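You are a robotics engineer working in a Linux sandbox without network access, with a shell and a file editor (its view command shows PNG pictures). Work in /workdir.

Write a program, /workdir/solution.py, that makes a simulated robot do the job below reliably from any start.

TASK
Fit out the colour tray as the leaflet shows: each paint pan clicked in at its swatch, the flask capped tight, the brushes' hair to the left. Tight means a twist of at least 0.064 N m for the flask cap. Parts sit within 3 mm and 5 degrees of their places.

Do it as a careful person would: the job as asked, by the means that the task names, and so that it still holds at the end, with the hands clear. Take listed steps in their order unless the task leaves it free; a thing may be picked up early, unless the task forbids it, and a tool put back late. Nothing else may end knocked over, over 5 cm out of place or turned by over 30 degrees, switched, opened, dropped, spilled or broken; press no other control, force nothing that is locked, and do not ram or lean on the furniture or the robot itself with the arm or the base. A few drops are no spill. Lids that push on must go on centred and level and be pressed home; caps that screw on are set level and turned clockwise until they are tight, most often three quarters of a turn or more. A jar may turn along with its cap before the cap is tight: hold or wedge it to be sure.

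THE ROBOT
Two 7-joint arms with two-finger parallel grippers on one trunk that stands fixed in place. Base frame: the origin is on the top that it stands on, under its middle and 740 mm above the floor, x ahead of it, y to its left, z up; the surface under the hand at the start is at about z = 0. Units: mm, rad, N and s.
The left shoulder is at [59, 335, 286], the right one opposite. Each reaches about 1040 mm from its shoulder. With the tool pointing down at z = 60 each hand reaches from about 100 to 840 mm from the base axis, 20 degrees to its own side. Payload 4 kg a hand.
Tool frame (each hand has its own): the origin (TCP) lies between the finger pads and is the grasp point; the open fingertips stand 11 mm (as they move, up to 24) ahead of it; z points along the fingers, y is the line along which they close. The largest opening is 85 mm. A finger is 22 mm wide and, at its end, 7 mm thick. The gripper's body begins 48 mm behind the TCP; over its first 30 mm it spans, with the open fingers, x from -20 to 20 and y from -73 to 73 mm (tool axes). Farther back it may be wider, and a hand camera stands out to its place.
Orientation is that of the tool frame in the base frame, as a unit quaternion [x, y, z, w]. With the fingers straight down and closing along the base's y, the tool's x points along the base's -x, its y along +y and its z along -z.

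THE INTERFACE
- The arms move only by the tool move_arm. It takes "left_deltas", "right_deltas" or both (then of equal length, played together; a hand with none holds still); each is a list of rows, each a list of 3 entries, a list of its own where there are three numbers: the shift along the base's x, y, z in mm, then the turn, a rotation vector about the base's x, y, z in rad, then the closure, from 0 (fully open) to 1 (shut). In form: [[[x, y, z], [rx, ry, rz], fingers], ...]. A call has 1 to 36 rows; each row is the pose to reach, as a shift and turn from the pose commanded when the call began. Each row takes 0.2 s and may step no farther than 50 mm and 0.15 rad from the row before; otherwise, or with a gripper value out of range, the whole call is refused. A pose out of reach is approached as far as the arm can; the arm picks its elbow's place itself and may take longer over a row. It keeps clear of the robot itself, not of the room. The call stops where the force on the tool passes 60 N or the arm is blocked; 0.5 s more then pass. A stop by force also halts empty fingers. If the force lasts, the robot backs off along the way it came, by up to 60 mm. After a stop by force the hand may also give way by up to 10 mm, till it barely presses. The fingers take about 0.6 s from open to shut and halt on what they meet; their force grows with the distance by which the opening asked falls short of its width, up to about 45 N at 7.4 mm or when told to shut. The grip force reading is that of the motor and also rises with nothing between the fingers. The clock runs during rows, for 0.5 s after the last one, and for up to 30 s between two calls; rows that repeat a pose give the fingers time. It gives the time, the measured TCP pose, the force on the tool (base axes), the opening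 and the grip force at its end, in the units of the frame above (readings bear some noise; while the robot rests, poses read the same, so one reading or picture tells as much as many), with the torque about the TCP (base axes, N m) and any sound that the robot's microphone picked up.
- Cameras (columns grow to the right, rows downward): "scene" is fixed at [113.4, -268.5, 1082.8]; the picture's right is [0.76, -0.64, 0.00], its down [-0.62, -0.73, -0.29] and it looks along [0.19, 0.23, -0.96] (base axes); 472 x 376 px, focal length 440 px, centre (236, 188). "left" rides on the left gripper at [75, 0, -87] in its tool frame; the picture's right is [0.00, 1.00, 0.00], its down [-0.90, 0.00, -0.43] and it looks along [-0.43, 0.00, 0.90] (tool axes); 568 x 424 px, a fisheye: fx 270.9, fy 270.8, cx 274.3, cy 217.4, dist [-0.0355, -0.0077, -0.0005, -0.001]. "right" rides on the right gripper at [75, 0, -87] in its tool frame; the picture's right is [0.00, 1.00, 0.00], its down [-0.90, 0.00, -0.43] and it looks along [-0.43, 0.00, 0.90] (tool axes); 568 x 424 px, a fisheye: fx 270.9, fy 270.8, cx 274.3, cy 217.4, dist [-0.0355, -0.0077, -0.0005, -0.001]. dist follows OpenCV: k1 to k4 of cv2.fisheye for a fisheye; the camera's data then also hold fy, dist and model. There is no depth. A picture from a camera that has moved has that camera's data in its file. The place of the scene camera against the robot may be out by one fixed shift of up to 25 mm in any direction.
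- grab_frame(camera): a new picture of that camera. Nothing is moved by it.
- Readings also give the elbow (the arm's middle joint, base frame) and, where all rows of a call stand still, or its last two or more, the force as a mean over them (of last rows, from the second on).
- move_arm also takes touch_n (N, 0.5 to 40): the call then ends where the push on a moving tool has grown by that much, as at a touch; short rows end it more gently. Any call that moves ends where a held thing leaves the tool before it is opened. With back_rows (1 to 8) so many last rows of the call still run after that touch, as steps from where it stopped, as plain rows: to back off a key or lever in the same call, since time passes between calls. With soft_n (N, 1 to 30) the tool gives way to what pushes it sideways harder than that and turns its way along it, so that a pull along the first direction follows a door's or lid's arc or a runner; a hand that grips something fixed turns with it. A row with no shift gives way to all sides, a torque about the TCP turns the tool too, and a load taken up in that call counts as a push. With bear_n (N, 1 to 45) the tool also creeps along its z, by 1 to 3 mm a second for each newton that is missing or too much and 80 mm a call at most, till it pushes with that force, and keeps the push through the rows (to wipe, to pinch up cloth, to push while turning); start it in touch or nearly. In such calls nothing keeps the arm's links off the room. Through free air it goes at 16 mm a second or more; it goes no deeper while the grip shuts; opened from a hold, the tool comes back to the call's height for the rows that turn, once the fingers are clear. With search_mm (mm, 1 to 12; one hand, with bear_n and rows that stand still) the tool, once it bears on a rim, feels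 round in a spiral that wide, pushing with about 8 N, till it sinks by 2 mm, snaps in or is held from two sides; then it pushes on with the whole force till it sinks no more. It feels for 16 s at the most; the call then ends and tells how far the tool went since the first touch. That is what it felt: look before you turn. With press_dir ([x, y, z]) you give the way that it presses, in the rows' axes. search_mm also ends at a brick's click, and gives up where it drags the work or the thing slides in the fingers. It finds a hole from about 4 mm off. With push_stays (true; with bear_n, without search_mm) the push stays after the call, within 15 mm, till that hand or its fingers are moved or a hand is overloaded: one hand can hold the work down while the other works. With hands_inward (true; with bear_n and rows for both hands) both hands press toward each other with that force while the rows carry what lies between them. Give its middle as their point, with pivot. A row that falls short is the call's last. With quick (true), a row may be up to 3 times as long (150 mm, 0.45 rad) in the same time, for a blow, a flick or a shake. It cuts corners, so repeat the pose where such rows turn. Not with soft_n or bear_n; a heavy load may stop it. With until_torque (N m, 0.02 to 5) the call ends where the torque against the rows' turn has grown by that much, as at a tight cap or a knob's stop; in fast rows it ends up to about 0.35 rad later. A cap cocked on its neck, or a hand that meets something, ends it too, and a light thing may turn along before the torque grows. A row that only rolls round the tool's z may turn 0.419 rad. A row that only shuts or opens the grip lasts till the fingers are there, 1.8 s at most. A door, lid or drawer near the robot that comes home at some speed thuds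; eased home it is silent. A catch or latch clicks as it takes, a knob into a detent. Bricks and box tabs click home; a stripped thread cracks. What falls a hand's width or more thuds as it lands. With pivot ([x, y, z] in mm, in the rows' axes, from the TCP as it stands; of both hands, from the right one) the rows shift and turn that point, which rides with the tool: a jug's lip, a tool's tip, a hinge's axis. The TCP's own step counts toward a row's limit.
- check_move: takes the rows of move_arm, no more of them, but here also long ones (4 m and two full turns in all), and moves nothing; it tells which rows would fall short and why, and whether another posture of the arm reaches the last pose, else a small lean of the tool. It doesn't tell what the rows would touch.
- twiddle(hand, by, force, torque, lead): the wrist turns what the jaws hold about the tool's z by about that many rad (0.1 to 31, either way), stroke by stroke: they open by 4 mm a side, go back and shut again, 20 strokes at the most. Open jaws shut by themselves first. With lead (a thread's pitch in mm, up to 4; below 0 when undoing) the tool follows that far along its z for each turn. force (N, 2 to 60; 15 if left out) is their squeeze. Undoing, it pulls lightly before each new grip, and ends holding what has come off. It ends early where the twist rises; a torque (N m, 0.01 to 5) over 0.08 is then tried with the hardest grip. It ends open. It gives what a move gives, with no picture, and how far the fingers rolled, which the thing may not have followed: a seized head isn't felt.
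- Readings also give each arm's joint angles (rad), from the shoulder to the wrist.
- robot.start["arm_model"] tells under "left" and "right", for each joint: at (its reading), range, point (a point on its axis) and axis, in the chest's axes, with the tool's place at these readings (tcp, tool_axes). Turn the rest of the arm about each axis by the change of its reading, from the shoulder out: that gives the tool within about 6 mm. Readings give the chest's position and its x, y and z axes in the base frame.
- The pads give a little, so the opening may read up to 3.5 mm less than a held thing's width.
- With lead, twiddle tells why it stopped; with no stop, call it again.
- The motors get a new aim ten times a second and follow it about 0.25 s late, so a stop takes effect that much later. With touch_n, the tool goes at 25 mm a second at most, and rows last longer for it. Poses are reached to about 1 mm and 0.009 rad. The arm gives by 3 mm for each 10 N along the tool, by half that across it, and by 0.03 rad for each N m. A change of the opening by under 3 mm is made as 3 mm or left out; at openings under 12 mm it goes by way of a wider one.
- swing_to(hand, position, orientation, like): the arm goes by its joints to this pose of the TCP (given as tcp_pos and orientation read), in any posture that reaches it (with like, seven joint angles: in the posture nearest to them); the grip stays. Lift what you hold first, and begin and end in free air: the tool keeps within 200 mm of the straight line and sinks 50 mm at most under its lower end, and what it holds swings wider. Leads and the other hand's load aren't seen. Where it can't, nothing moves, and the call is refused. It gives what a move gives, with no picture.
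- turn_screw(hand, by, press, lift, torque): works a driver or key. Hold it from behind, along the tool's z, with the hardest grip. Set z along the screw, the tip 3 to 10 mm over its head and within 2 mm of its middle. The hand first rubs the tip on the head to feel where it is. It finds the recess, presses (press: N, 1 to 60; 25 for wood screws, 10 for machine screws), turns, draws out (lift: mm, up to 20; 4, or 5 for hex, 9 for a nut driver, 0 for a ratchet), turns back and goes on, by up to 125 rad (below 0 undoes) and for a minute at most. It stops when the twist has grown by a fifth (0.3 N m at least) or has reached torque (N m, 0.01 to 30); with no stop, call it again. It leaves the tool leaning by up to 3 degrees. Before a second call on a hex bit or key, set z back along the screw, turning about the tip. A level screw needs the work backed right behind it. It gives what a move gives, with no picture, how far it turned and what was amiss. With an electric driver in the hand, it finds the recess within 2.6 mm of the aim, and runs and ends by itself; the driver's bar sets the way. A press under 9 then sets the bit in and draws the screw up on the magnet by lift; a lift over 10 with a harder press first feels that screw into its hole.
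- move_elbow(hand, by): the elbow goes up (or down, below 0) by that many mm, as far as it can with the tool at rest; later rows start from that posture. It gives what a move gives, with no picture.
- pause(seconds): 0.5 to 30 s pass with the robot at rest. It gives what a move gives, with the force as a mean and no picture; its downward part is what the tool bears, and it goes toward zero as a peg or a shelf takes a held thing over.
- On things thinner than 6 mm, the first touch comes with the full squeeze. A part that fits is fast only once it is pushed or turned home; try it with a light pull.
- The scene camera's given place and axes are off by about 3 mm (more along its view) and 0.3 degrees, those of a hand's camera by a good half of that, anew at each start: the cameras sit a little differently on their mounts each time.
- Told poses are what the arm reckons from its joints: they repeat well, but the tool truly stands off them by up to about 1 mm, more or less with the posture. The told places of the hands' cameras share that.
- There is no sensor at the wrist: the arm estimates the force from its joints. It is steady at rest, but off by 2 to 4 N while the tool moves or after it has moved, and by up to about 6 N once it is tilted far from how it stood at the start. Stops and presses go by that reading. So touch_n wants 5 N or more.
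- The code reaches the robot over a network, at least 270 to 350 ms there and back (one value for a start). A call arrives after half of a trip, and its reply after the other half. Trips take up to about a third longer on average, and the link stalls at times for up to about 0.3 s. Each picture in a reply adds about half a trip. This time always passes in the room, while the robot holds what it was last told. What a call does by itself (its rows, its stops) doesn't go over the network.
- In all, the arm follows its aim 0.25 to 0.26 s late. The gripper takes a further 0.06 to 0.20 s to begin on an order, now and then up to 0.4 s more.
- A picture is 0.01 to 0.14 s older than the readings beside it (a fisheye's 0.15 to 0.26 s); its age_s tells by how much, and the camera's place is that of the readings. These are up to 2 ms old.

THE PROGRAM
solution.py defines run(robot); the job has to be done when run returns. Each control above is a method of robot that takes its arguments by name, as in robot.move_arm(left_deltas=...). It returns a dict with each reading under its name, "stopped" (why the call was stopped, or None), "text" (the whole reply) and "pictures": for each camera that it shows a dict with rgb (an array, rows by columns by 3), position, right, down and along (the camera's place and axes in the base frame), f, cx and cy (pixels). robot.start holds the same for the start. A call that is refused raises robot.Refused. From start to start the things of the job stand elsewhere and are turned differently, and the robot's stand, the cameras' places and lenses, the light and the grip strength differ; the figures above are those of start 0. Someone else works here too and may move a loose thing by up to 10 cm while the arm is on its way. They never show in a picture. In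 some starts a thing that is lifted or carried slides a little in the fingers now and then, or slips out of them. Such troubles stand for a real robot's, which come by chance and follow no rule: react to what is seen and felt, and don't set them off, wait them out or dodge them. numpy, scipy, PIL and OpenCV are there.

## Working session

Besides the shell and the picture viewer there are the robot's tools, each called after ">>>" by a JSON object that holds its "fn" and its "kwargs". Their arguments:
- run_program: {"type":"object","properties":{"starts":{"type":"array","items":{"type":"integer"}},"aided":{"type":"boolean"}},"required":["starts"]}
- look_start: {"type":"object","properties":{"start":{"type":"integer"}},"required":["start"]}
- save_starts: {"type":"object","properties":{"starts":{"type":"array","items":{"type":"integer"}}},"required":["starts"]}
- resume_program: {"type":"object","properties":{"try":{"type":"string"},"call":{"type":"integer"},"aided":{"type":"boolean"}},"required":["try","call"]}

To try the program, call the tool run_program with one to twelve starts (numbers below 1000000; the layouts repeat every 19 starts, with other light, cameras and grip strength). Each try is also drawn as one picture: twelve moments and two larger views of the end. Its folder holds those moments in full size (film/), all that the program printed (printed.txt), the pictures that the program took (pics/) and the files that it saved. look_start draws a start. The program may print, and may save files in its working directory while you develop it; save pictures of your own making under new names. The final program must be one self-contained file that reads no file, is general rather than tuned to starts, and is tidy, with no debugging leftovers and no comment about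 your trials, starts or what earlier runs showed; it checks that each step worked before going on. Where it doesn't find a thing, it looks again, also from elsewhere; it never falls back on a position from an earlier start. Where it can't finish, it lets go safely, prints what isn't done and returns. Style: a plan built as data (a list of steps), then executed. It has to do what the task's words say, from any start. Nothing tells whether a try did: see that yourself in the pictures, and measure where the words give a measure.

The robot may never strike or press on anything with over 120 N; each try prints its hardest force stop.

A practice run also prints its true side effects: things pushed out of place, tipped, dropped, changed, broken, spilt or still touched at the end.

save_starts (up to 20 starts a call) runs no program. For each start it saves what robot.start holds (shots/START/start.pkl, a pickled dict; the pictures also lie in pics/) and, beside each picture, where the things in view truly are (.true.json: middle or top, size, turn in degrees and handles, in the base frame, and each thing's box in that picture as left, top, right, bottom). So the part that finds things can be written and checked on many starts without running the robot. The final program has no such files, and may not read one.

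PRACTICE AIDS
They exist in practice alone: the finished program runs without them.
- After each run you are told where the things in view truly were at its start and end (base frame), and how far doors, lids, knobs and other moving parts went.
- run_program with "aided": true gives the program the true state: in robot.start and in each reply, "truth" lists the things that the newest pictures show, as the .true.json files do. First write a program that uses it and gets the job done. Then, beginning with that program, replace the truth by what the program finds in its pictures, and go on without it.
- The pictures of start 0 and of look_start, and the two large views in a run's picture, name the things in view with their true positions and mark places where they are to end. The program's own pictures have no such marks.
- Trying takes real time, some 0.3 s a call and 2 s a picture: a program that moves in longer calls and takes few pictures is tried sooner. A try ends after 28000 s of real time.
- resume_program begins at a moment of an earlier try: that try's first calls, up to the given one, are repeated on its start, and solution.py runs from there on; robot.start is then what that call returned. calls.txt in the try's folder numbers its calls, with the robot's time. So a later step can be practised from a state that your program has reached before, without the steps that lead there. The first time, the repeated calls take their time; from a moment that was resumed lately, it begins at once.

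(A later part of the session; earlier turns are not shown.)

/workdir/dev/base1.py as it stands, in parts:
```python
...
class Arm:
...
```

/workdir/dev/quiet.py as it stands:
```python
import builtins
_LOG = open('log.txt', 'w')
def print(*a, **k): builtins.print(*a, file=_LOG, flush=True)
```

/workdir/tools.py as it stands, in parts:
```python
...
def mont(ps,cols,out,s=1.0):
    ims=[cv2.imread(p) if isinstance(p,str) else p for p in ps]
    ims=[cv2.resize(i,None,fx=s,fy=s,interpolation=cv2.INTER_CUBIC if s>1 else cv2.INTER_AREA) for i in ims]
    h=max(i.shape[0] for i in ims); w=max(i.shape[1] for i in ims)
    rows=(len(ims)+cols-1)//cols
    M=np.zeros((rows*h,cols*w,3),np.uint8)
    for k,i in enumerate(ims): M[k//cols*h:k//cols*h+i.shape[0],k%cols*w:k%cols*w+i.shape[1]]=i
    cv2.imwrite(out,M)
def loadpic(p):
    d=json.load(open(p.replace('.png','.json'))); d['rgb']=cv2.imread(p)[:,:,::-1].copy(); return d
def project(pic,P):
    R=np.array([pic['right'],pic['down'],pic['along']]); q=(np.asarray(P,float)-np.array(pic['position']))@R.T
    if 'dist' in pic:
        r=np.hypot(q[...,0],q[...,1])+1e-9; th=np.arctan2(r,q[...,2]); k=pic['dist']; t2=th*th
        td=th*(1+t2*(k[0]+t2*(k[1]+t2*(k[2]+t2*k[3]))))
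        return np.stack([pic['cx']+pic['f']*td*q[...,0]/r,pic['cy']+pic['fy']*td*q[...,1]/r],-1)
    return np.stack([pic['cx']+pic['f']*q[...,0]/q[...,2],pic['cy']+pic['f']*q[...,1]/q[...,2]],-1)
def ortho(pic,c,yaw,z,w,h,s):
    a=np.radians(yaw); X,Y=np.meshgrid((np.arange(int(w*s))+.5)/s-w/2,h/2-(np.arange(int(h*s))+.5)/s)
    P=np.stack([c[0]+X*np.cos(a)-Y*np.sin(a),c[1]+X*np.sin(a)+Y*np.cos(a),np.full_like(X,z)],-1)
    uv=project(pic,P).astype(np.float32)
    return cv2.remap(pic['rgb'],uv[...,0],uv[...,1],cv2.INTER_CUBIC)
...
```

>>> {"fn": "run_program", "kwargs": {"starts": [4], "aided": true}}

```text
start 4: the program ran to its end; ended at 158 s after 95 calls; force stops 0; side effects: none; picture: runs/009_start4/film.png
truly, at the start (base frame, mm): colour tray middle [346.0, -140.0, 17.0], turned -91.0 degrees; square water flask middle [325.0, -355.0, 26.0], turned -96.0 degrees; brass dipper cup middle [490.0, -262.0, 14.0], turned -28.0 degrees; brass dipper cup middle [372.0, -415.0, 14.0], turned 60.0 degrees; putty eraser middle [126.0, -210.0, 8.0], turned 89.0 degrees; china mixing tile middle [455.0, -402.0, 8.0], turned 76.0 degrees; red pocket brush middle [519.0, -130.0, 16.0], turned -90.0 degrees; blue pocket brush middle [482.0, -130.0, 16.0], turned -90.0 degrees; yellow paint pan middle [259.0, 50.0, 6.0], turned -95.0 degrees; orange paint pan middle [107.0, 89.0, 6.0], turned -27.0 degrees; red paint pan middle [514.0, 77.0, 6.0], turned -71.0 degrees; pink paint pan middle [373.0, 137.0, 6.0], turned -111.0 degrees; purple paint pan middle [486.0, 176.0, 6.0], turned -47.0 degrees; blue paint pan middle [190.0, -23.0, 6.0], turned -90.0 degrees; teal paint pan middle [327.0, 185.0, 6.0], turned 110.0 degrees; green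 paint pan middle [436.0, 109.0, 6.0], turned -99.0 degrees
truly, at the end (base frame, mm): colour tray middle [346.0, -140.0, 17.0], turned -91.0 degrees; square water flask middle [325.0, -355.0, 26.0], turned -96.0 degrees; brass dipper cup middle [490.0, -262.0, 14.0], turned -28.0 degrees; brass dipper cup middle [372.0, -415.0, 14.0], turned 60.0 degrees; putty eraser middle [126.0, -210.0, 8.0], turned 89.0 degrees; china mixing tile middle [455.0, -402.0, 8.0], turned 76.0 degrees; red pocket brush middle [519.0, -130.0, 16.0], turned -90.0 degrees; blue pocket brush middle [482.0, -130.0, 16.0], turned -90.0 degrees; yellow paint pan middle [259.0, 50.0, 6.0], turned -95.0 degrees; orange paint pan middle [107.0, 89.0, 6.0], turned -27.0 degrees; red paint pan middle [514.0, 77.0, 6.0], turned -71.0 degrees; pink paint pan middle [373.0, 137.0, 6.0], turned -111.0 degrees; purple paint pan middle [486.0, 176.0, 6.0], turned -47.0 degrees; blue paint pan middle [190.0, -23.0, 6.0], turned -90.0 degrees; teal paint pan middle [327.0, 185.0, 6.0], turned 110.0 degrees; green paint pan middle [436.0, 109.0, 6.0], turned -99.0 degrees
```

```bash
cd /workdir
tail -9 runs/009_start4/log.txt | cut -c1-100; ls runs/009_start4/pics/*.png | tr '\n' ' '; python3 -c "
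from tools import *
ps=sorted(glob.glob('runs/009_start4/pics/*.png'))[3:]
mont(ps[:12],3,'v/a.png',1.1); mont(ps[12:],3,'v/b.png',1.0)
"
```

```text
 138.2 left [330.  60. 100.] -> [330.4  60.2 100. ] w 85.1 F [-0.5 -0.3  2.7] q [ 0.33  0.57 -0.63  
 139.9 left [360. -30.  70.] -> [359.6 -30.3  69.4] w 85.1 F [0.6 0.4 3. ] q [ 0.51  0.76 -0.57  1.7
 141.8 left [360. -30.  70.] -> [359.7 -30.   69.6] w 85.1 F [0.7 0.4 3. ] q [ 0.51  0.76 -0.57  1.7
 144.6 left [360. -30.  70.] -> [359.7 -30.   69.6] w 59.3 F [0.7 0.5 3.1] q [ 0.51  0.76 -0.57  1.7
 147.2 left [360. -30.  70.] -> [359.7 -30.   69.6] w 42.6 F [0.6 0.4 3. ] q [ 0.51  0.76 -0.57  1.7
 149.9 left [360. -30.  70.] -> [359.7 -30.   69.5] w 34.6 F [0.6 0.4 3. ] q [ 0.51  0.76 -0.57  1.7
 152.5 left [360. -30.  70.] -> [359.7 -30.   69.5] w 25.1 F [0.6 0.4 3. ] q [ 0.51  0.76 -0.57  1.7
 155.1 left [360. -30.  70.] -> [359.7 -30.   69.5] w 17.1 F [0.7 0.4 3.1] q [ 0.51  0.76 -0.57  1.7
 157.8 left [360. -30.  70.] -> [359.7 -30.   69.5] w 0.0 F [0.6 0.5 3. ] q [ 0.51  0.76 -0.57  1.74
runs/009_start4/pics/000_left.png runs/009_start4/pics/000_right.png runs/009_start4/pics/000_scene.png runs/009_start4/pics/006_right.png runs/009_start4/pics/011_right.png runs/009_start4/pics/016_right.png runs/009_start4/pics/020_right.png runs/009_start4/pics/026_right.png runs/009_start4/pics/031_right.png runs/009_start4/pics/036_right.png runs/009_start4/pics/041_right.png runs/009_start4/pics/046_right.png runs/009_start4/pics/051_right.png runs/009_start4/pics/056_right.png runs/009_start4/pics/061_right.png runs/009_start4/pics/066_right.png runs/009_start4/pics/071_right.png runs/009_start4/pics/076_right.png runs/009_start4/pics/083_left.png runs/009_start4/pics/088_left.png runs/009_start4/pics/093_left.png runs/009_start4/pics/098_left.png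 runs/009_start4/pics/103_left.png runs/009_start4/pics/105_left.png runs/009_start4/pics/108_left.png runs/009_start4/pics/110_left.png runs/009_start4/pics/112_left.png runs/009_start4/pics/115_left.png runs/009_start4/pics/117_left.png 
```

View /workdir/v/a.png

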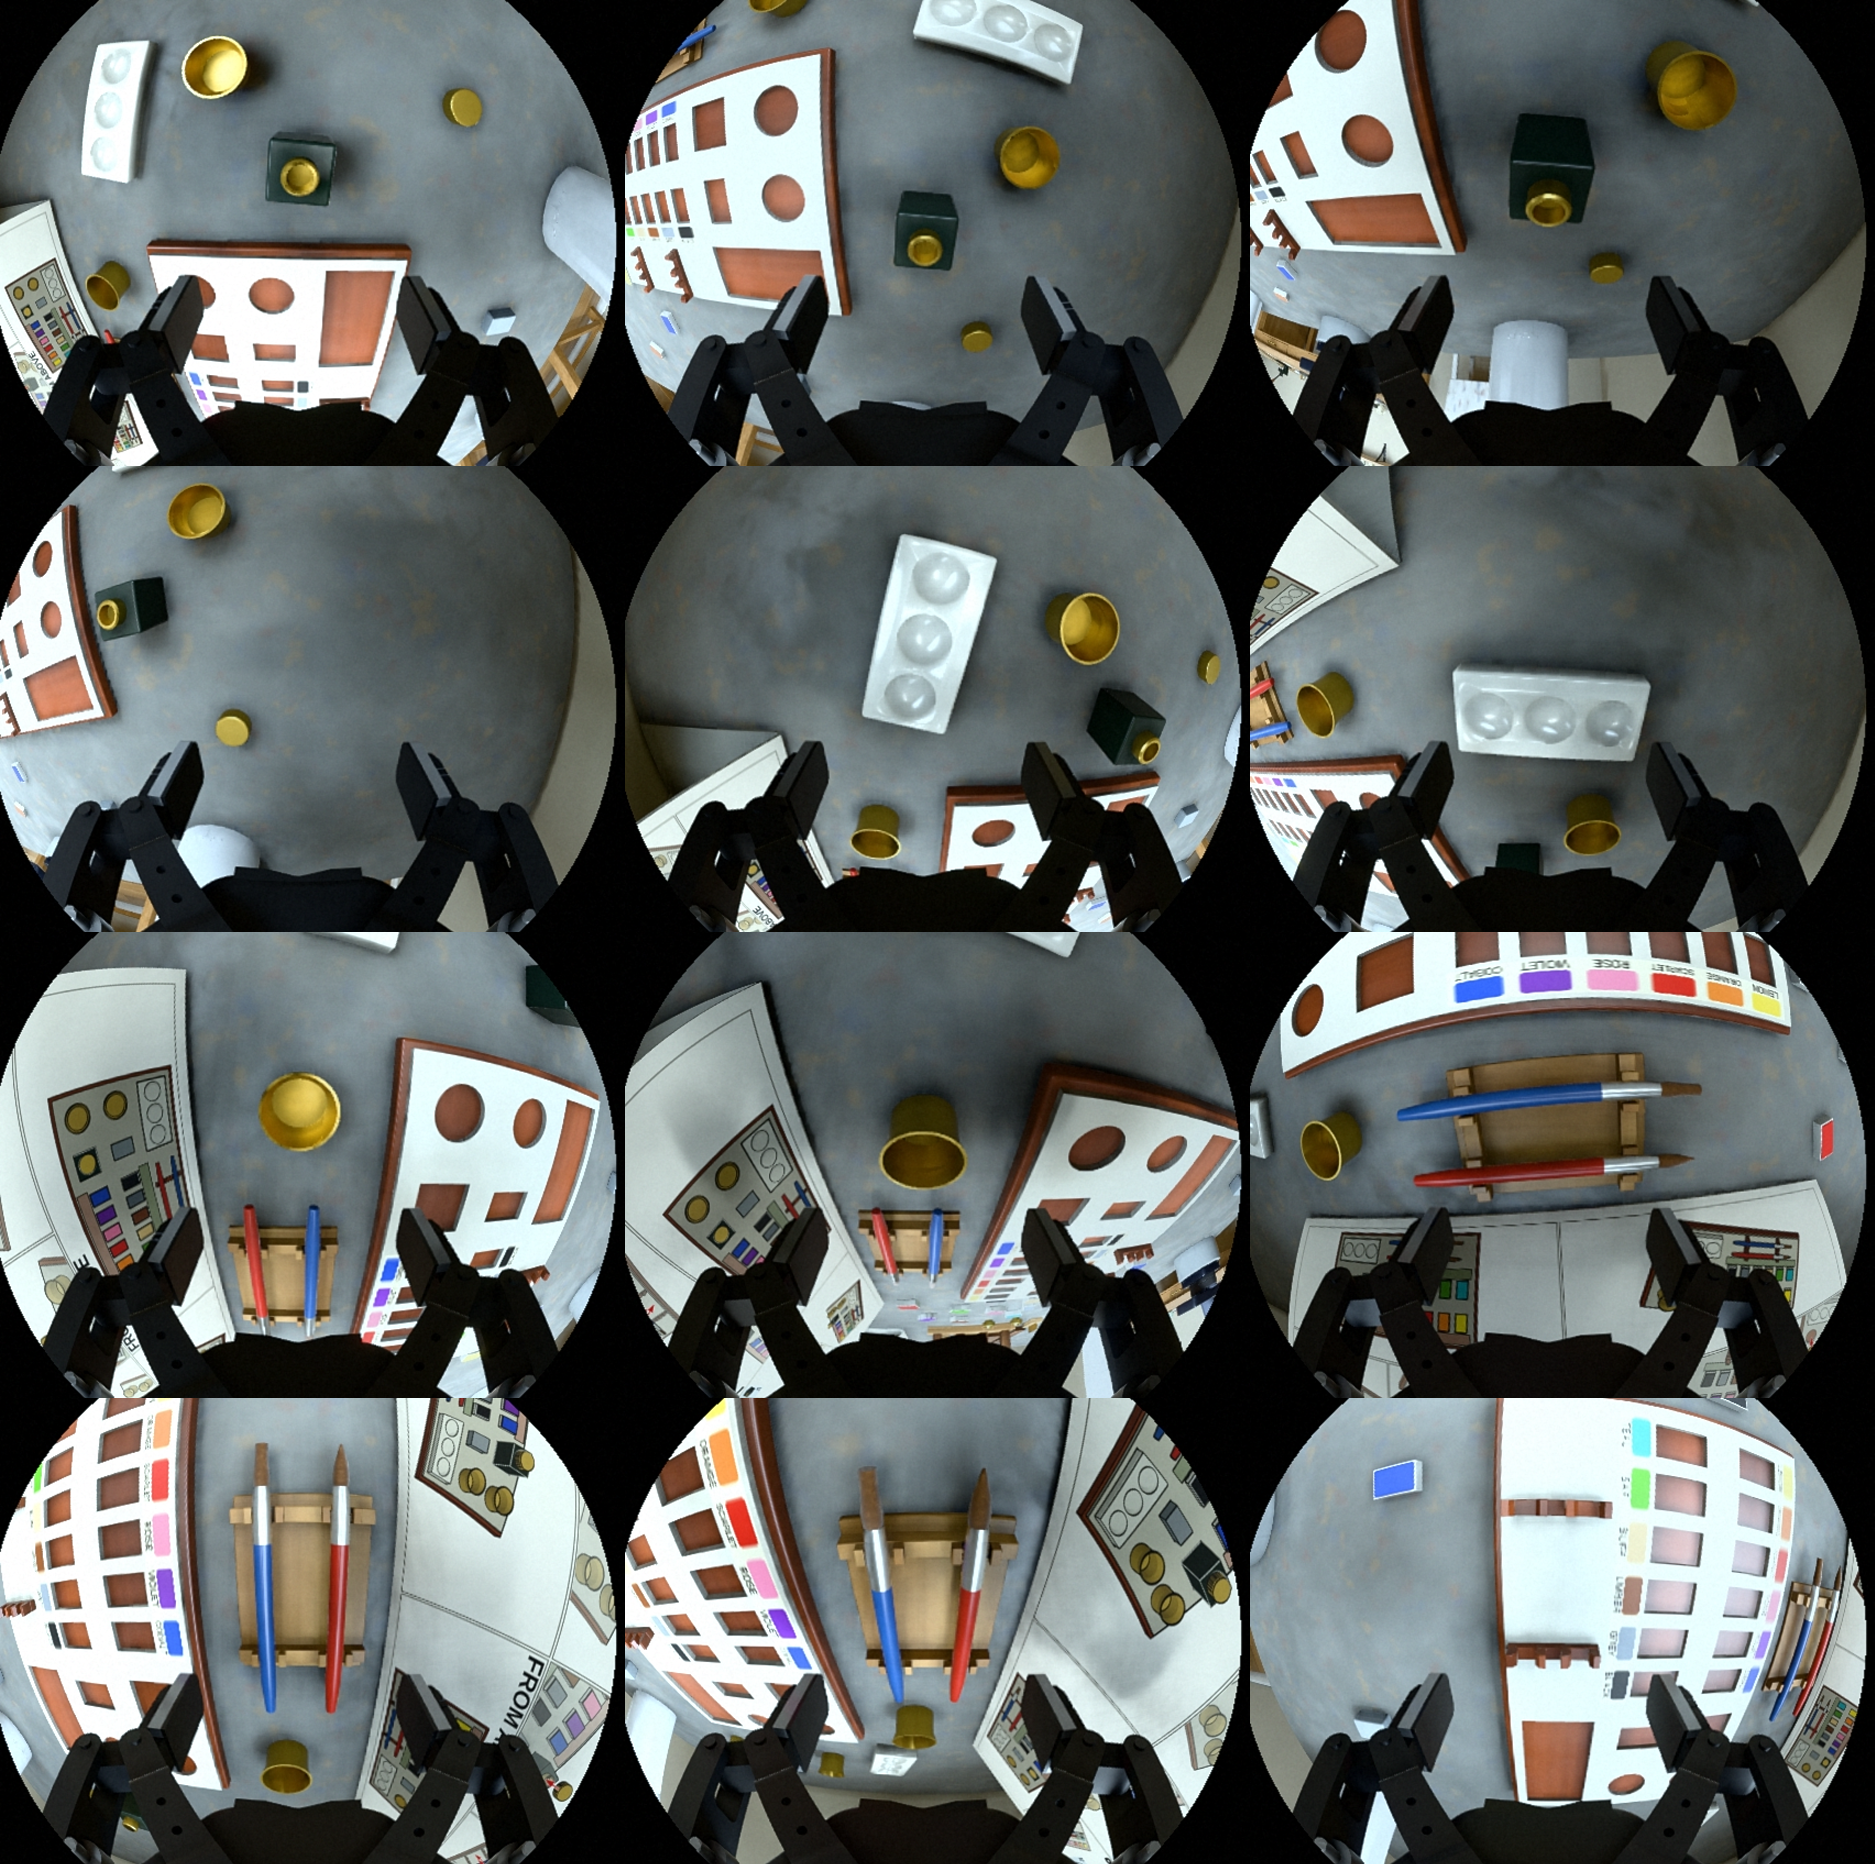

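View /workdir/v/b.png

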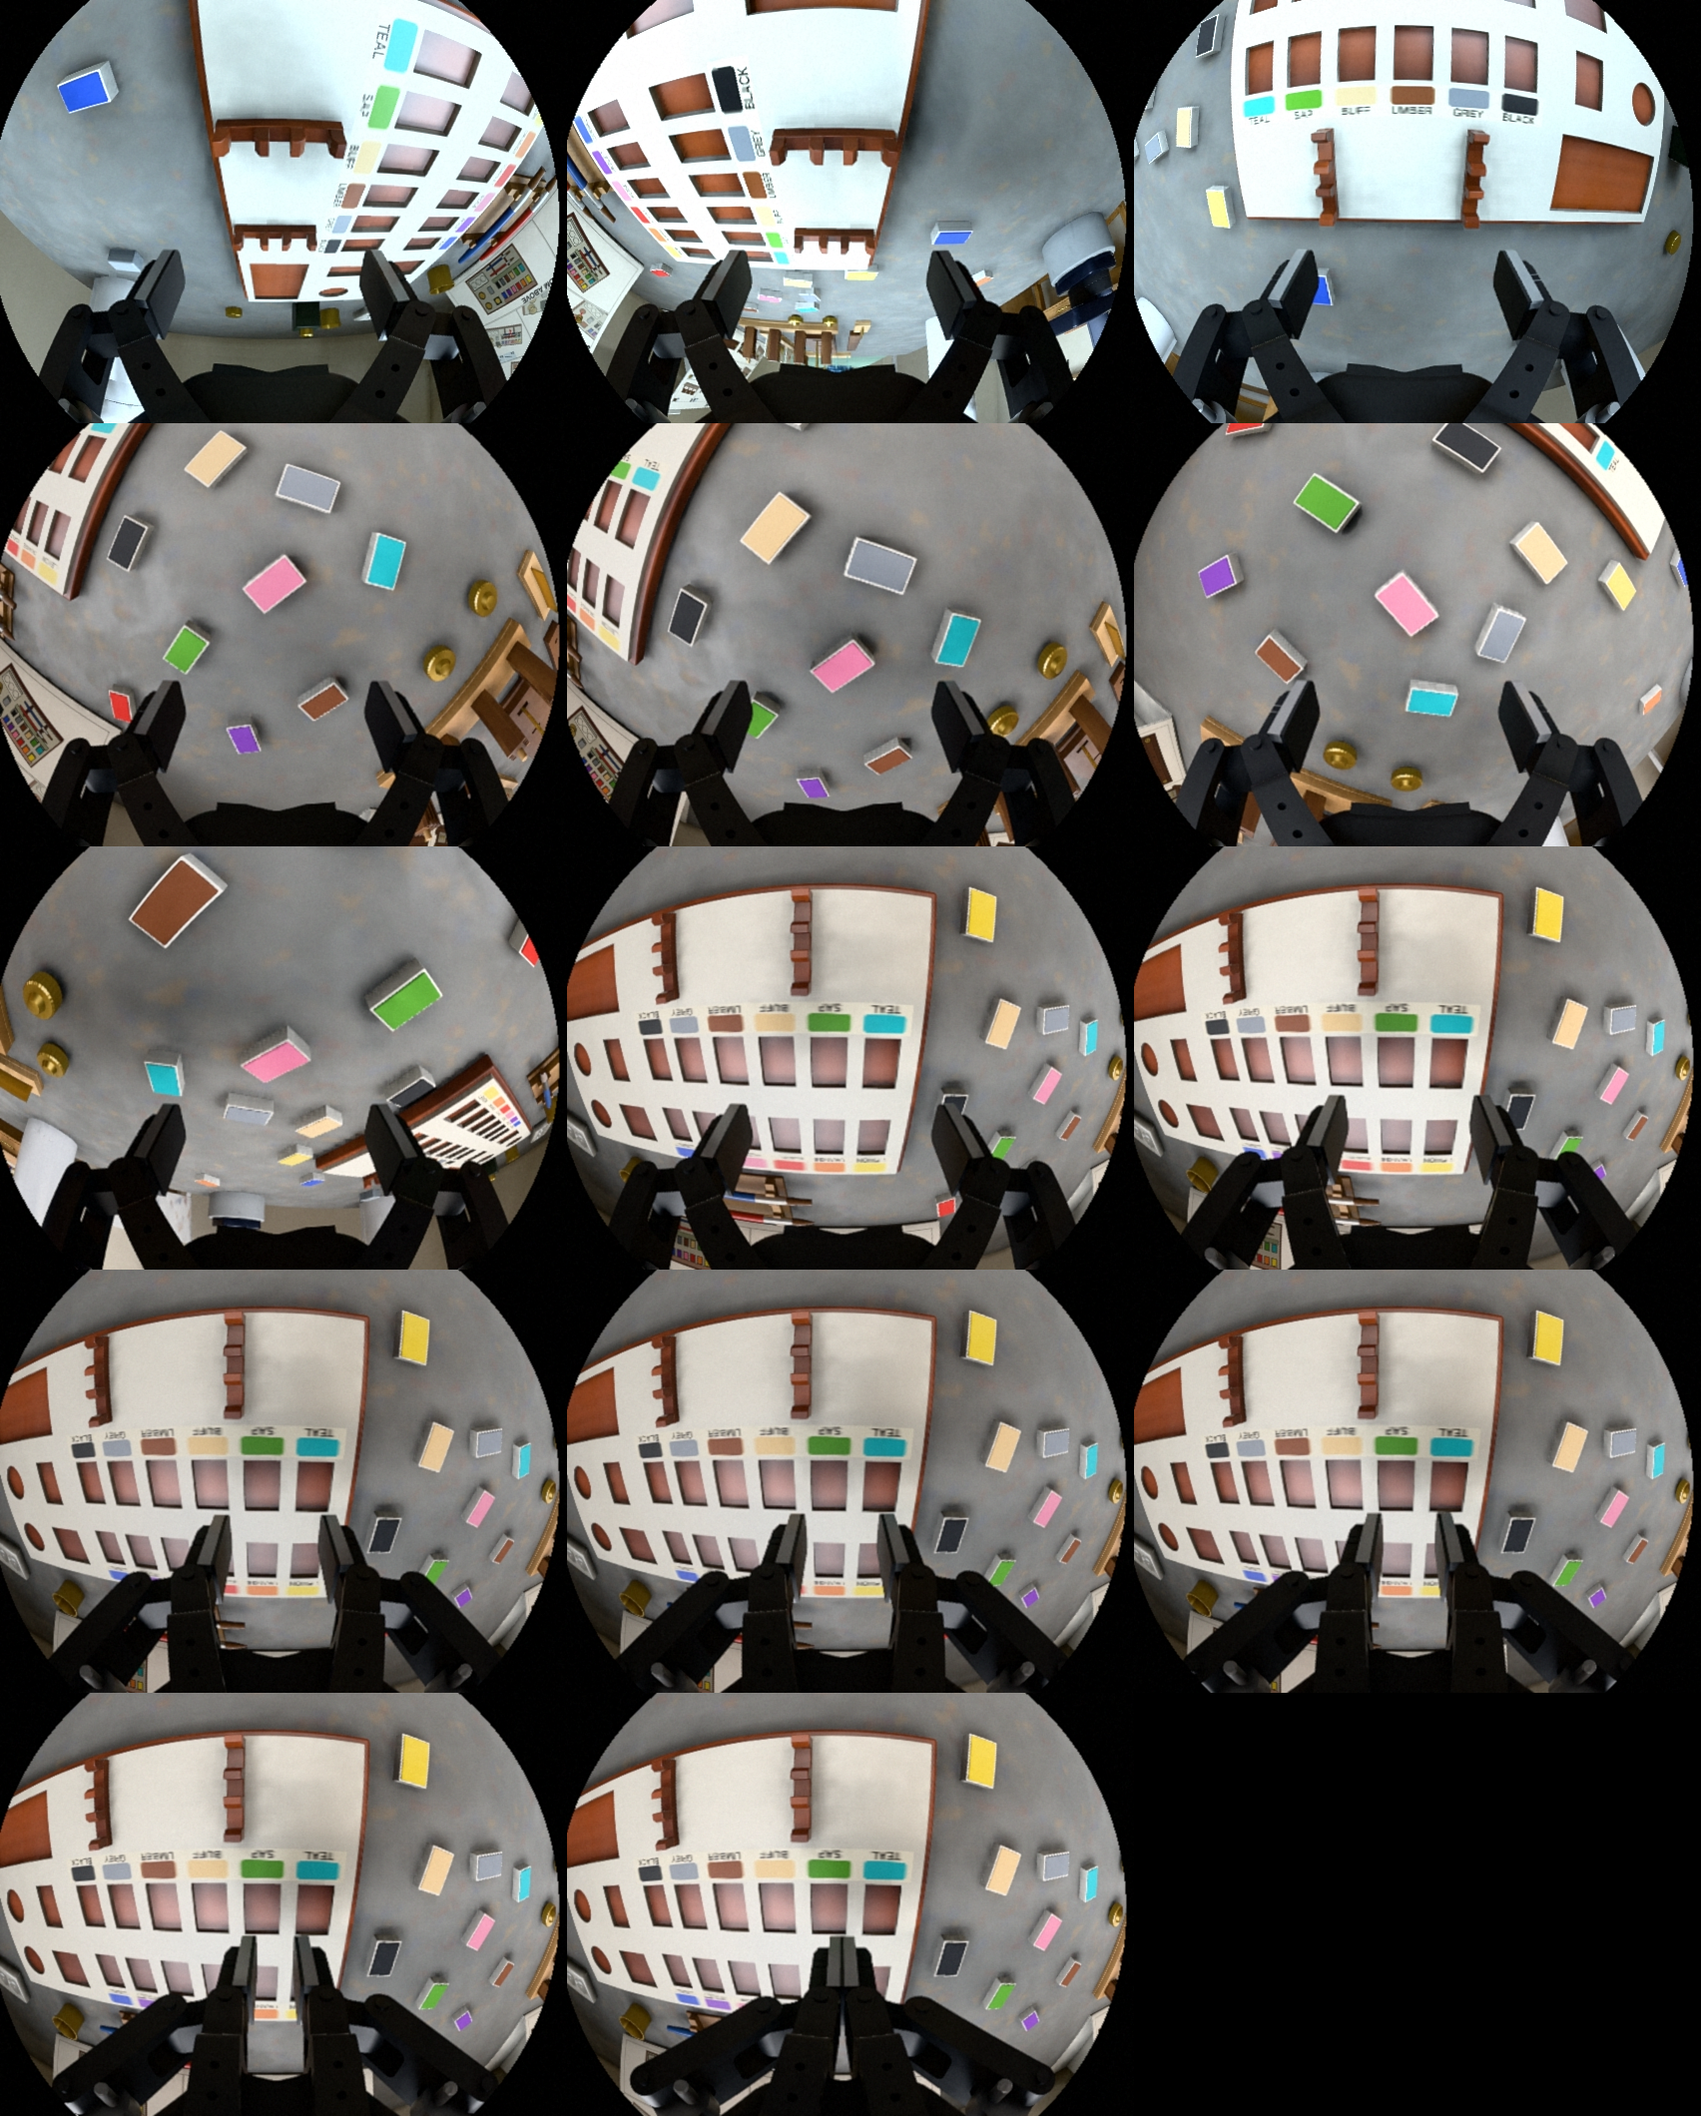

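```bash
cd /workdir
cat > dev/ba.py <<'E'
import sys; sys.path.insert(0,'/workdir')
from tools import *
from scipy.optimize import least_squares
from scipy.spatial.transform import Rotation as Rot
np.set_printoptions(precision=2,suppress=True,linewidth=200)
def corrected(pic,m):
    A=np.array([pic['right'],pic['down'],pic['along']]); d=dict(pic)
    d['position']=np.array(pic['position'])+m[:3]@A
    A=Rot.from_rotvec(m[3:6]/1000).as_matrix().T@A; d['right'],d['down'],d['along']=A
    if len(m)>6: d['f']=pic['f']*(1+m[6]/1000); d['fy']=pic['fy']*(1+m[6]/1000)
    return d
rects=[[-130.5+29*k,y,19.6,30.6] for y in (54,0) for k in range(6)]+[[63,59,35,35],[63,1,23,35],[96,-62,101,49],[0,0,308,184]]
rects+=[[-130.5+29*k,y,22,10] for y in (82,-24) for k in range(6)]
circ=[[124,59,33],[124,1,33]]
G0=np.r_[np.ravel(rects),np.ravel(circ)]; NR=len(rects)
def model(G):
    P=[];N=[];I=[]
    for i,(x,y,w,h) in enumerate(G[:NR*4].reshape(-1,4)):
        w0,h0=rects[i][2:]
        for nx,ny in((1,0),(-1,0),(0,1),(0,-1)):
            L=h0 if nx else w0; n=max(2,int(L/6)); t=np.linspace(-1,1,n)*(L/2-3)
            P.append(np.stack([x+nx*w/2+t*abs(ny),y+ny*h/2+t*abs(nx)],1)); N.append(np.tile([nx,ny],(n,1))*(-1 if i==15 else 1)); I+= [i]*n
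    for j,(x,y,d) in enumerate(G[NR*4:].reshape(-1,3)):
        a=np.linspace(0,2*np.pi,16,endpoint=False); n=np.stack([np.cos(a),np.sin(a)],1); P.append([x,y]+n*d/2); N.append(n); I+=[NR+j]*16
    return np.vstack(P),np.vstack(N),np.array(I)
def world(P,T):
    c,s=np.cos(T[2]),np.sin(T[2]); return np.c_[T[0]+P[:,0]*c-P[:,1]*s,T[1]+P[:,0]*s+P[:,1]*c,np.full(len(P),T[3])]
def edges(pic,G,T,r):
    P,N,I=model(G); uv=project(pic,world(P,T)); tg=project(pic,world(P+N[:,::-1]*[1,-1]*.5,T))-uv; o=project(pic,world(P+N*.5,T))-uv
    n=tg[:,::-1]*[1,-1]; n/=np.linalg.norm(n,axis=1)[:,None]; n*=np.sign((n*o).sum(1))[:,None]; sc=(n*o).sum(1)*2
    t=np.arange(-r-1,r+1.01,.25); q=(uv[:,None]+n[:,None]*t[:,None]).astype(np.float32)
    f=cv2.GaussianBlur(pic['rgb'].astype(np.float32).mean(2),(0,0),.6); pr=cv2.remap(f,q[...,0],q[...,1],cv2.INTER_CUBIC)
    g=pr[:,4:]-pr[:,:-4]; tt=t[2:-2]; k=np.clip(g.argmax(1),1,len(tt)-2); a=np.arange(len(k))
    y0,y1,y2=g[a,k-1],g[a,k],g[a,k+1]; d=tt[k]+.25*np.clip((y0-y2)/(2*(y0-2*y1+y2)-1e-9),-1,1)
    ok=(y1>10)&(abs(d)<r)&(sc>.8)&(uv[:,1]>4)&(np.hypot(uv[:,0]-274,uv[:,1]-217)<265)&((uv[:,1]<240)|((abs(uv[:,0]-274)<80)&(uv[:,1]<330)&pic['open']))
    return np.where(ok)[0],(uv+n*d[:,None])[ok],n[ok]
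if __name__=='__main__':
    ps=[p for p in sorted(glob.glob('runs/009_start4/pics/*.png')) if 'scene' not in p][:22]
    pics=[loadpic(p) for p in ps]; side=[int('right' in p) for p in ps]
    for p in pics: p['open']=True
    x=np.r_[346,-140,np.radians(-91),16,np.zeros(14),G0,np.zeros(3*len(pics))]
    x0=x.copy()
    def un(x): return x[:4],x[4:18].reshape(2,7),x[18:18+len(G0)],x[18+len(G0):].reshape(-1,3)
    for it,r in enumerate((5,4,3,2,2,1.5)):
        T,M,G,D=un(x); E=[edges(corrected(p,M[s]),G,T+np.r_[d[:2],0,d[2]],r) for p,s,d in zip(pics,side,D)]
        def res(x,full=False):
            T,M,G,D=un(x); P=model(G)[0]; out=[]
            for p,s,(i,uv,n),d in zip(pics,side,E,D): out.append(((project(corrected(p,M[s]),world(P[i],T+np.r_[d[:2],0,d[2]]))-uv)*n).sum(1))
            if full: return out
            return np.r_[np.concatenate(out),(G-G0)*(.02 if it else 1),G[60:62]*5,(G[1:21:4].sum()-G[5:25:4].sum())*5,M.ravel()*.03,D.ravel()*1.]
        x=least_squares(res,x,loss='soft_l1',f_scale=.3,max_nfev=8).x
        rr=res(x,True); print(it,[len(a) for a in rr],np.median(abs(np.concatenate(rr))))
    T,M,G,D=un(x); print(T,np.degrees(T[2])); print(M); print(G[:NR*4].reshape(-1,4)); print(G[NR*4:]); print(D.T)
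    pickle.dump((T,M,G,D,ps),open('ba009.pkl','wb'))
E
time python3 dev/ba.py
```

```text
0 [0, 0, 100, 163, 90, 60, 17, 0, 102, 89, 164, 169, 177, 291, 260, 210, 208, 39, 48, 13, 5, 227] 0.7993368324875574
1 [0, 0, 98, 177, 99, 62, 16, 0, 102, 90, 184, 224, 178, 324, 269, 214, 290, 44, 40, 18, 4, 239] 0.639338630194183
2 [0, 0, 102, 177, 98, 62, 17, 0, 104, 97, 179, 225, 177, 335, 261, 205, 288, 22, 32, 19, 0, 225] 0.6107901707291782
3 [0, 0, 102, 177, 91, 62, 17, 0, 104, 92, 169, 221, 171, 313, 253, 203, 273, 13, 25, 13, 0, 166] 0.5679699406027768
4 [0, 0, 102, 177, 91, 62, 17, 0, 104, 92, 169, 221, 171, 313, 253, 203, 273, 13, 25, 13, 0, 166] 0.5679699406027768
5 [0, 0, 101, 172, 86, 62, 17, 0, 97, 85, 148, 217, 157, 292, 241, 195, 248, 10, 15, 9, 0, 125] 0.41493066668643064
[ 347.03 -138.9    -1.59   17.17] -91.37666792048329
[[ 0.24 -0.41  0.1   0.05  0.05  0.06  0.02]
 [ 1.06  1.5   1.02 -0.43  0.3  -0.37  0.24]]
[[-130.61   54.03   19.59   30.59]
 [-101.5    54.05   19.68   30.59]
 [ -72.45   54.03   19.67   30.6 ]
 [ -43.55   54.     19.61   30.58]
 [ -14.58   54.01   19.6    30.58]
 [  14.41   53.99   19.64   30.56]
 [-130.57    0.11   19.6    30.6 ]
 [-101.55    0.06   19.67   30.6 ]
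 [ -72.53    0.06   19.6    30.59]
 [ -43.59    0.05   19.6    30.6 ]
 [ -14.64   -0.01   19.61   30.61]
 [  14.37    0.02   19.62   30.61]
 [  63.14   59.02   35.04   34.96]
 [  63.07    1.04   23.03   35.  ]
 [  95.7   -61.21  101.06   49.07]
 [   0.34   -1.39  308.18  184.22]
 [-130.53   82.01   21.99    9.99]
 [-101.5    82.04   22.01    9.96]
 [ -72.53   82.03   21.97    9.97]
 [ -43.48   82.     21.99    9.99]
 [ -14.53   82.04   21.97    9.97]
 [  14.5    82.04   21.99    9.99]
 [-130.52  -23.76   21.98    9.99]
 [-101.48  -23.68   21.97    9.92]
 [ -72.5   -24.05   22.     10.04]
 [ -43.51  -23.78   21.99    9.98]
 [ -14.54  -23.92   21.96   10.  ]
 [  14.47  -23.89   21.98    9.95]]
[123.78  58.99  32.99 123.78   1.11  32.94]
[[-0.   -0.    0.32  0.6  -0.07  0.33  0.01 -0.    0.06  0.12 -0.56 -0.14 -0.33 -0.04  0.04 -0.03  0.46  0.12  0.08  0.    0.03  0.  ]
 [-0.    0.   -0.26  0.05  0.08 -0.01 -0.04 -0.   -0.07  0.28  0.19  0.61 -0.08  0.32 -0.33  0.33  0.02  0.03  0.18  0.08 -0.   -0.3 ]
 [-0.   -0.   -0.16 -0.08  0.04 -0.08 -0.04 -0.   -0.03  0.14  0.26 -0.04  0.21  0.07  0.48  0.21 -0.08  0.04 -0.1  -0.05 -0.01  0.36]]
real	0m30.456s
user	0m32.183s
sys	0m0.437s
```

```bash
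cd /workdir; python3 - <<'E'
s=open('dev/ba.py').read()
s=s.replace("x=least_squares(res,x,loss='soft_l1',f_scale=.3,max_nfev=8).x","""nd=sum(len(e[0]) for e in E); r0=res(x); J=np.stack([(res(x+np.eye(len(x))[k]*1e-4)-r0)/1e-4 for k in range(len(x))],1); dx=np.zeros(len(x))
        for sc in (3,2,1,.6,.4,.3,.3):
            w=1/(1+((r0+J@dx)/sc)**2); w[nd:]=1; dx=-np.linalg.solve(J.T@(J*w[:,None]),J.T@(w*r0))
        x=x+dx""")
s=s.replace("(5,4,3,2,2,1.5)","(5,5,4,3,3,2,2,1.5)").replace("(.02 if it else 1)","(.02 if it else .3)")
open('dev/ba.py','w').write(s)
E
time python3 dev/ba.py
```

```text
0 [0, 0, 100, 163, 90, 60, 17, 0, 102, 89, 164, 169, 177, 291, 260, 210, 208, 39, 48, 13, 5, 227] 0.15409927560589082
1 [0, 0, 101, 175, 99, 61, 17, 0, 106, 93, 181, 224, 175, 336, 269, 214, 291, 66, 62, 20, 5, 335] 0.15039186003226335
2 [0, 0, 100, 176, 98, 61, 17, 0, 105, 94, 181, 224, 175, 331, 270, 215, 292, 66, 60, 24, 0, 330] 0.14962483710238095
3 [0, 0, 100, 176, 99, 61, 17, 0, 105, 94, 181, 225, 173, 332, 267, 214, 291, 66, 60, 24, 1, 331] 0.1465277497033703
4 [0, 0, 100, 176, 99, 61, 17, 0, 105, 94, 180, 225, 173, 332, 267, 215, 291, 66, 60, 24, 1, 331] 0.15302702875786922
5 [0, 0, 100, 176, 99, 61, 17, 0, 105, 94, 181, 224, 176, 333, 268, 216, 291, 66, 60, 24, 1, 333] 0.1493462245545395
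6 [0, 0, 100, 176, 99, 61, 17, 0, 105, 94, 181, 224, 176, 333, 268, 215, 291, 66, 60, 24, 1, 333] 0.1464417492296053
7 [0, 0, 100, 176, 99, 61, 17, 0, 105, 94, 181, 224, 176, 332, 268, 214, 291, 66, 59, 22, 0, 332] 0.14973804748532438
[ 345.43 -139.83   -1.59   19.08] -91.05569864304569
[[-1.26 -1.48  1.36  7.32  8.83 -0.   -3.03]
 [ 1.09  2.34 -0.84 -2.44  1.41 -2.87 -0.54]]
[[-132.33   55.12   19.82   30.89]
 [-103.26   55.22   19.92   30.78]
 [ -74.21   55.27   19.89   30.73]
 [ -45.2    55.3    19.67   30.72]
 [ -16.04   55.25   19.77   30.74]
 [  13.07   55.13   19.87   30.44]
 [-132.32    1.01   19.83   30.78]
 [-103.26    0.98   19.89   30.79]
 [ -74.17    1.     19.84   30.79]
 [ -45.12    1.02   19.78   30.9 ]
 [ -16.04    1.03   19.82   30.83]
 [  13.09    1.05   19.86   30.82]
 [  62.29   60.3    35.44   35.07]
 [  62.26    2.02   23.3    35.16]
 [  94.37  -59.94  101.74   49.11]
 [   0.     -0.    307.12  184.54]
 [-132.7    81.38   22.52   14.43]
 [-103.34   83.54   22.17    9.82]
 [ -74.32   83.49   21.74    9.92]
 [ -44.62   83.47   21.67    9.87]
 [ -15.91   83.46   21.72    9.79]
 [  13.19   83.51   22.05    9.79]
 [-132.23  -22.41   22.15    9.83]
 [-103.23  -22.4    21.78    9.84]
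 [ -72.92  -24.87   22.     14.56]
 [ -44.8   -22.39   21.75    9.74]
 [ -15.86  -22.44   21.12    9.68]
 [  13.17  -22.4    21.79    9.83]]
[122.57  60.15  33.17 122.55   2.12  32.99]
[[ 0.    0.    0.31  0.13  0.08  0.2  -0.03  0.   -0.03 -0.24 -0.25 -0.19 -0.21  0.49  0.7   0.18  0.62 -1.04  0.45  0.14 -0.   -1.3 ]
 [ 0.    0.   -0.04  0.31  0.28  0.15  0.14  0.   -0.01 -0.04 -0.34 -0.58 -0.42 -0.39 -0.15 -0.46 -0.53 -2.26  3.63  1.38  0.   -0.67]
 [ 0.    0.   -0.03 -0.34 -0.19 -0.17  0.19  0.    0.28  0.05 -0.1  -0.21  0.21  0.2   0.16 -0.06  0.02  0.89 -0.72 -0.96 -0.    0.79]]
real	0m30.132s
user	0m30.139s
sys	0m0.155s
```

```bash
cd /workdir
cat > dev/m1.py <<'E'
from ba import *
T,M,G,D,ps=pickle.load(open('ba009.pkl','rb'))
pics=[corrected(loadpic(p),M[int('right' in p)]) for p in ps]
def vert(pic,c,yaw,w,h,s,z0):
    a=np.radians(yaw); X,Z=np.meshgrid((np.arange(int(w*s))+.5)/s-w/2,z0+h/2-(np.arange(int(h*s))+.5)/s)
    uv=project(pic,np.stack([c[0]+X*np.cos(a),c[1]+X*np.sin(a),Z],-1)).astype(np.float32)
    return cv2.remap(pic['rgb'],uv[...,0],uv[...,1],cv2.INTER_CUBIC)
def W(x,y,k): return world(np.array([[x,y]]),T+np.r_[D[k,:2],0,D[k,2]])[0]
yaw=np.degrees(T[2])
def g(im,w,h,s=7,st=5):
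    im=im[:,:,::-1].copy()
    for x in range(-int(w/2//st)*st,int(w/2)+1,st):
        u=int((x+w/2)*s); ov=im.copy(); cv2.line(ov,(u,0),(u,im.shape[0]),(0,200,0),1); im=cv2.addWeighted(ov,.3,im,.7,0)
        if x%10==0: cv2.putText(im,str(x),(u-10,12),0,.4,(255,0,255),1)
    for y in range(-int(h/2//st)*st,int(h/2)+1,st):
        v=int((h/2-y)*s); ov=im.copy(); cv2.line(ov,(0,v),(im.shape[1],v),(0,200,0),1); im=cv2.addWeighted(ov,.3,im,.7,0)
        if y%10==0: cv2.putText(im,str(y),(0,v+4),0,.4,(255,0,255),1)
    return im
if __name__=='__main__':
    ims=[g(ortho(pics[16],W(-50,-60,16),yaw,34,120,70,7),120,70),g(ortho(pics[21],W(-50,-60,21),yaw,34,120,70,7),120,70),
      g(vert(pics[14],W(-93,-60,14),yaw+90,120,40,7,20),120,40),g(vert(pics[15],W(-5,-60,15),yaw+90,120,40,7,20),120,40)]
    mont([np.vstack([ims[0],ims[2]]),np.vstack([ims[1],ims[3]])],2,'v/a.png')
    ims=[g(ortho(pics[k],(500,-130),-90,16.5,170,70,7),170,70) for k in (10,11)]
    mont(ims,1,'v/b.png')
E
PYTHONPATH=dev python3 dev/m1.py
```

```text
Traceback (most recent call last):
  File "/workdir/dev/m1.py", line 1, in <module>
    from ba import *
  File "/workdir/dev/ba.py", line 2, in <module>
    from tools import *
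  File "/workdir/tools.py", line 1, in <module>
    import cv2, numpy as np, json, pickle, glob
ModuleNotFoundError: No module named 'cv2'
```

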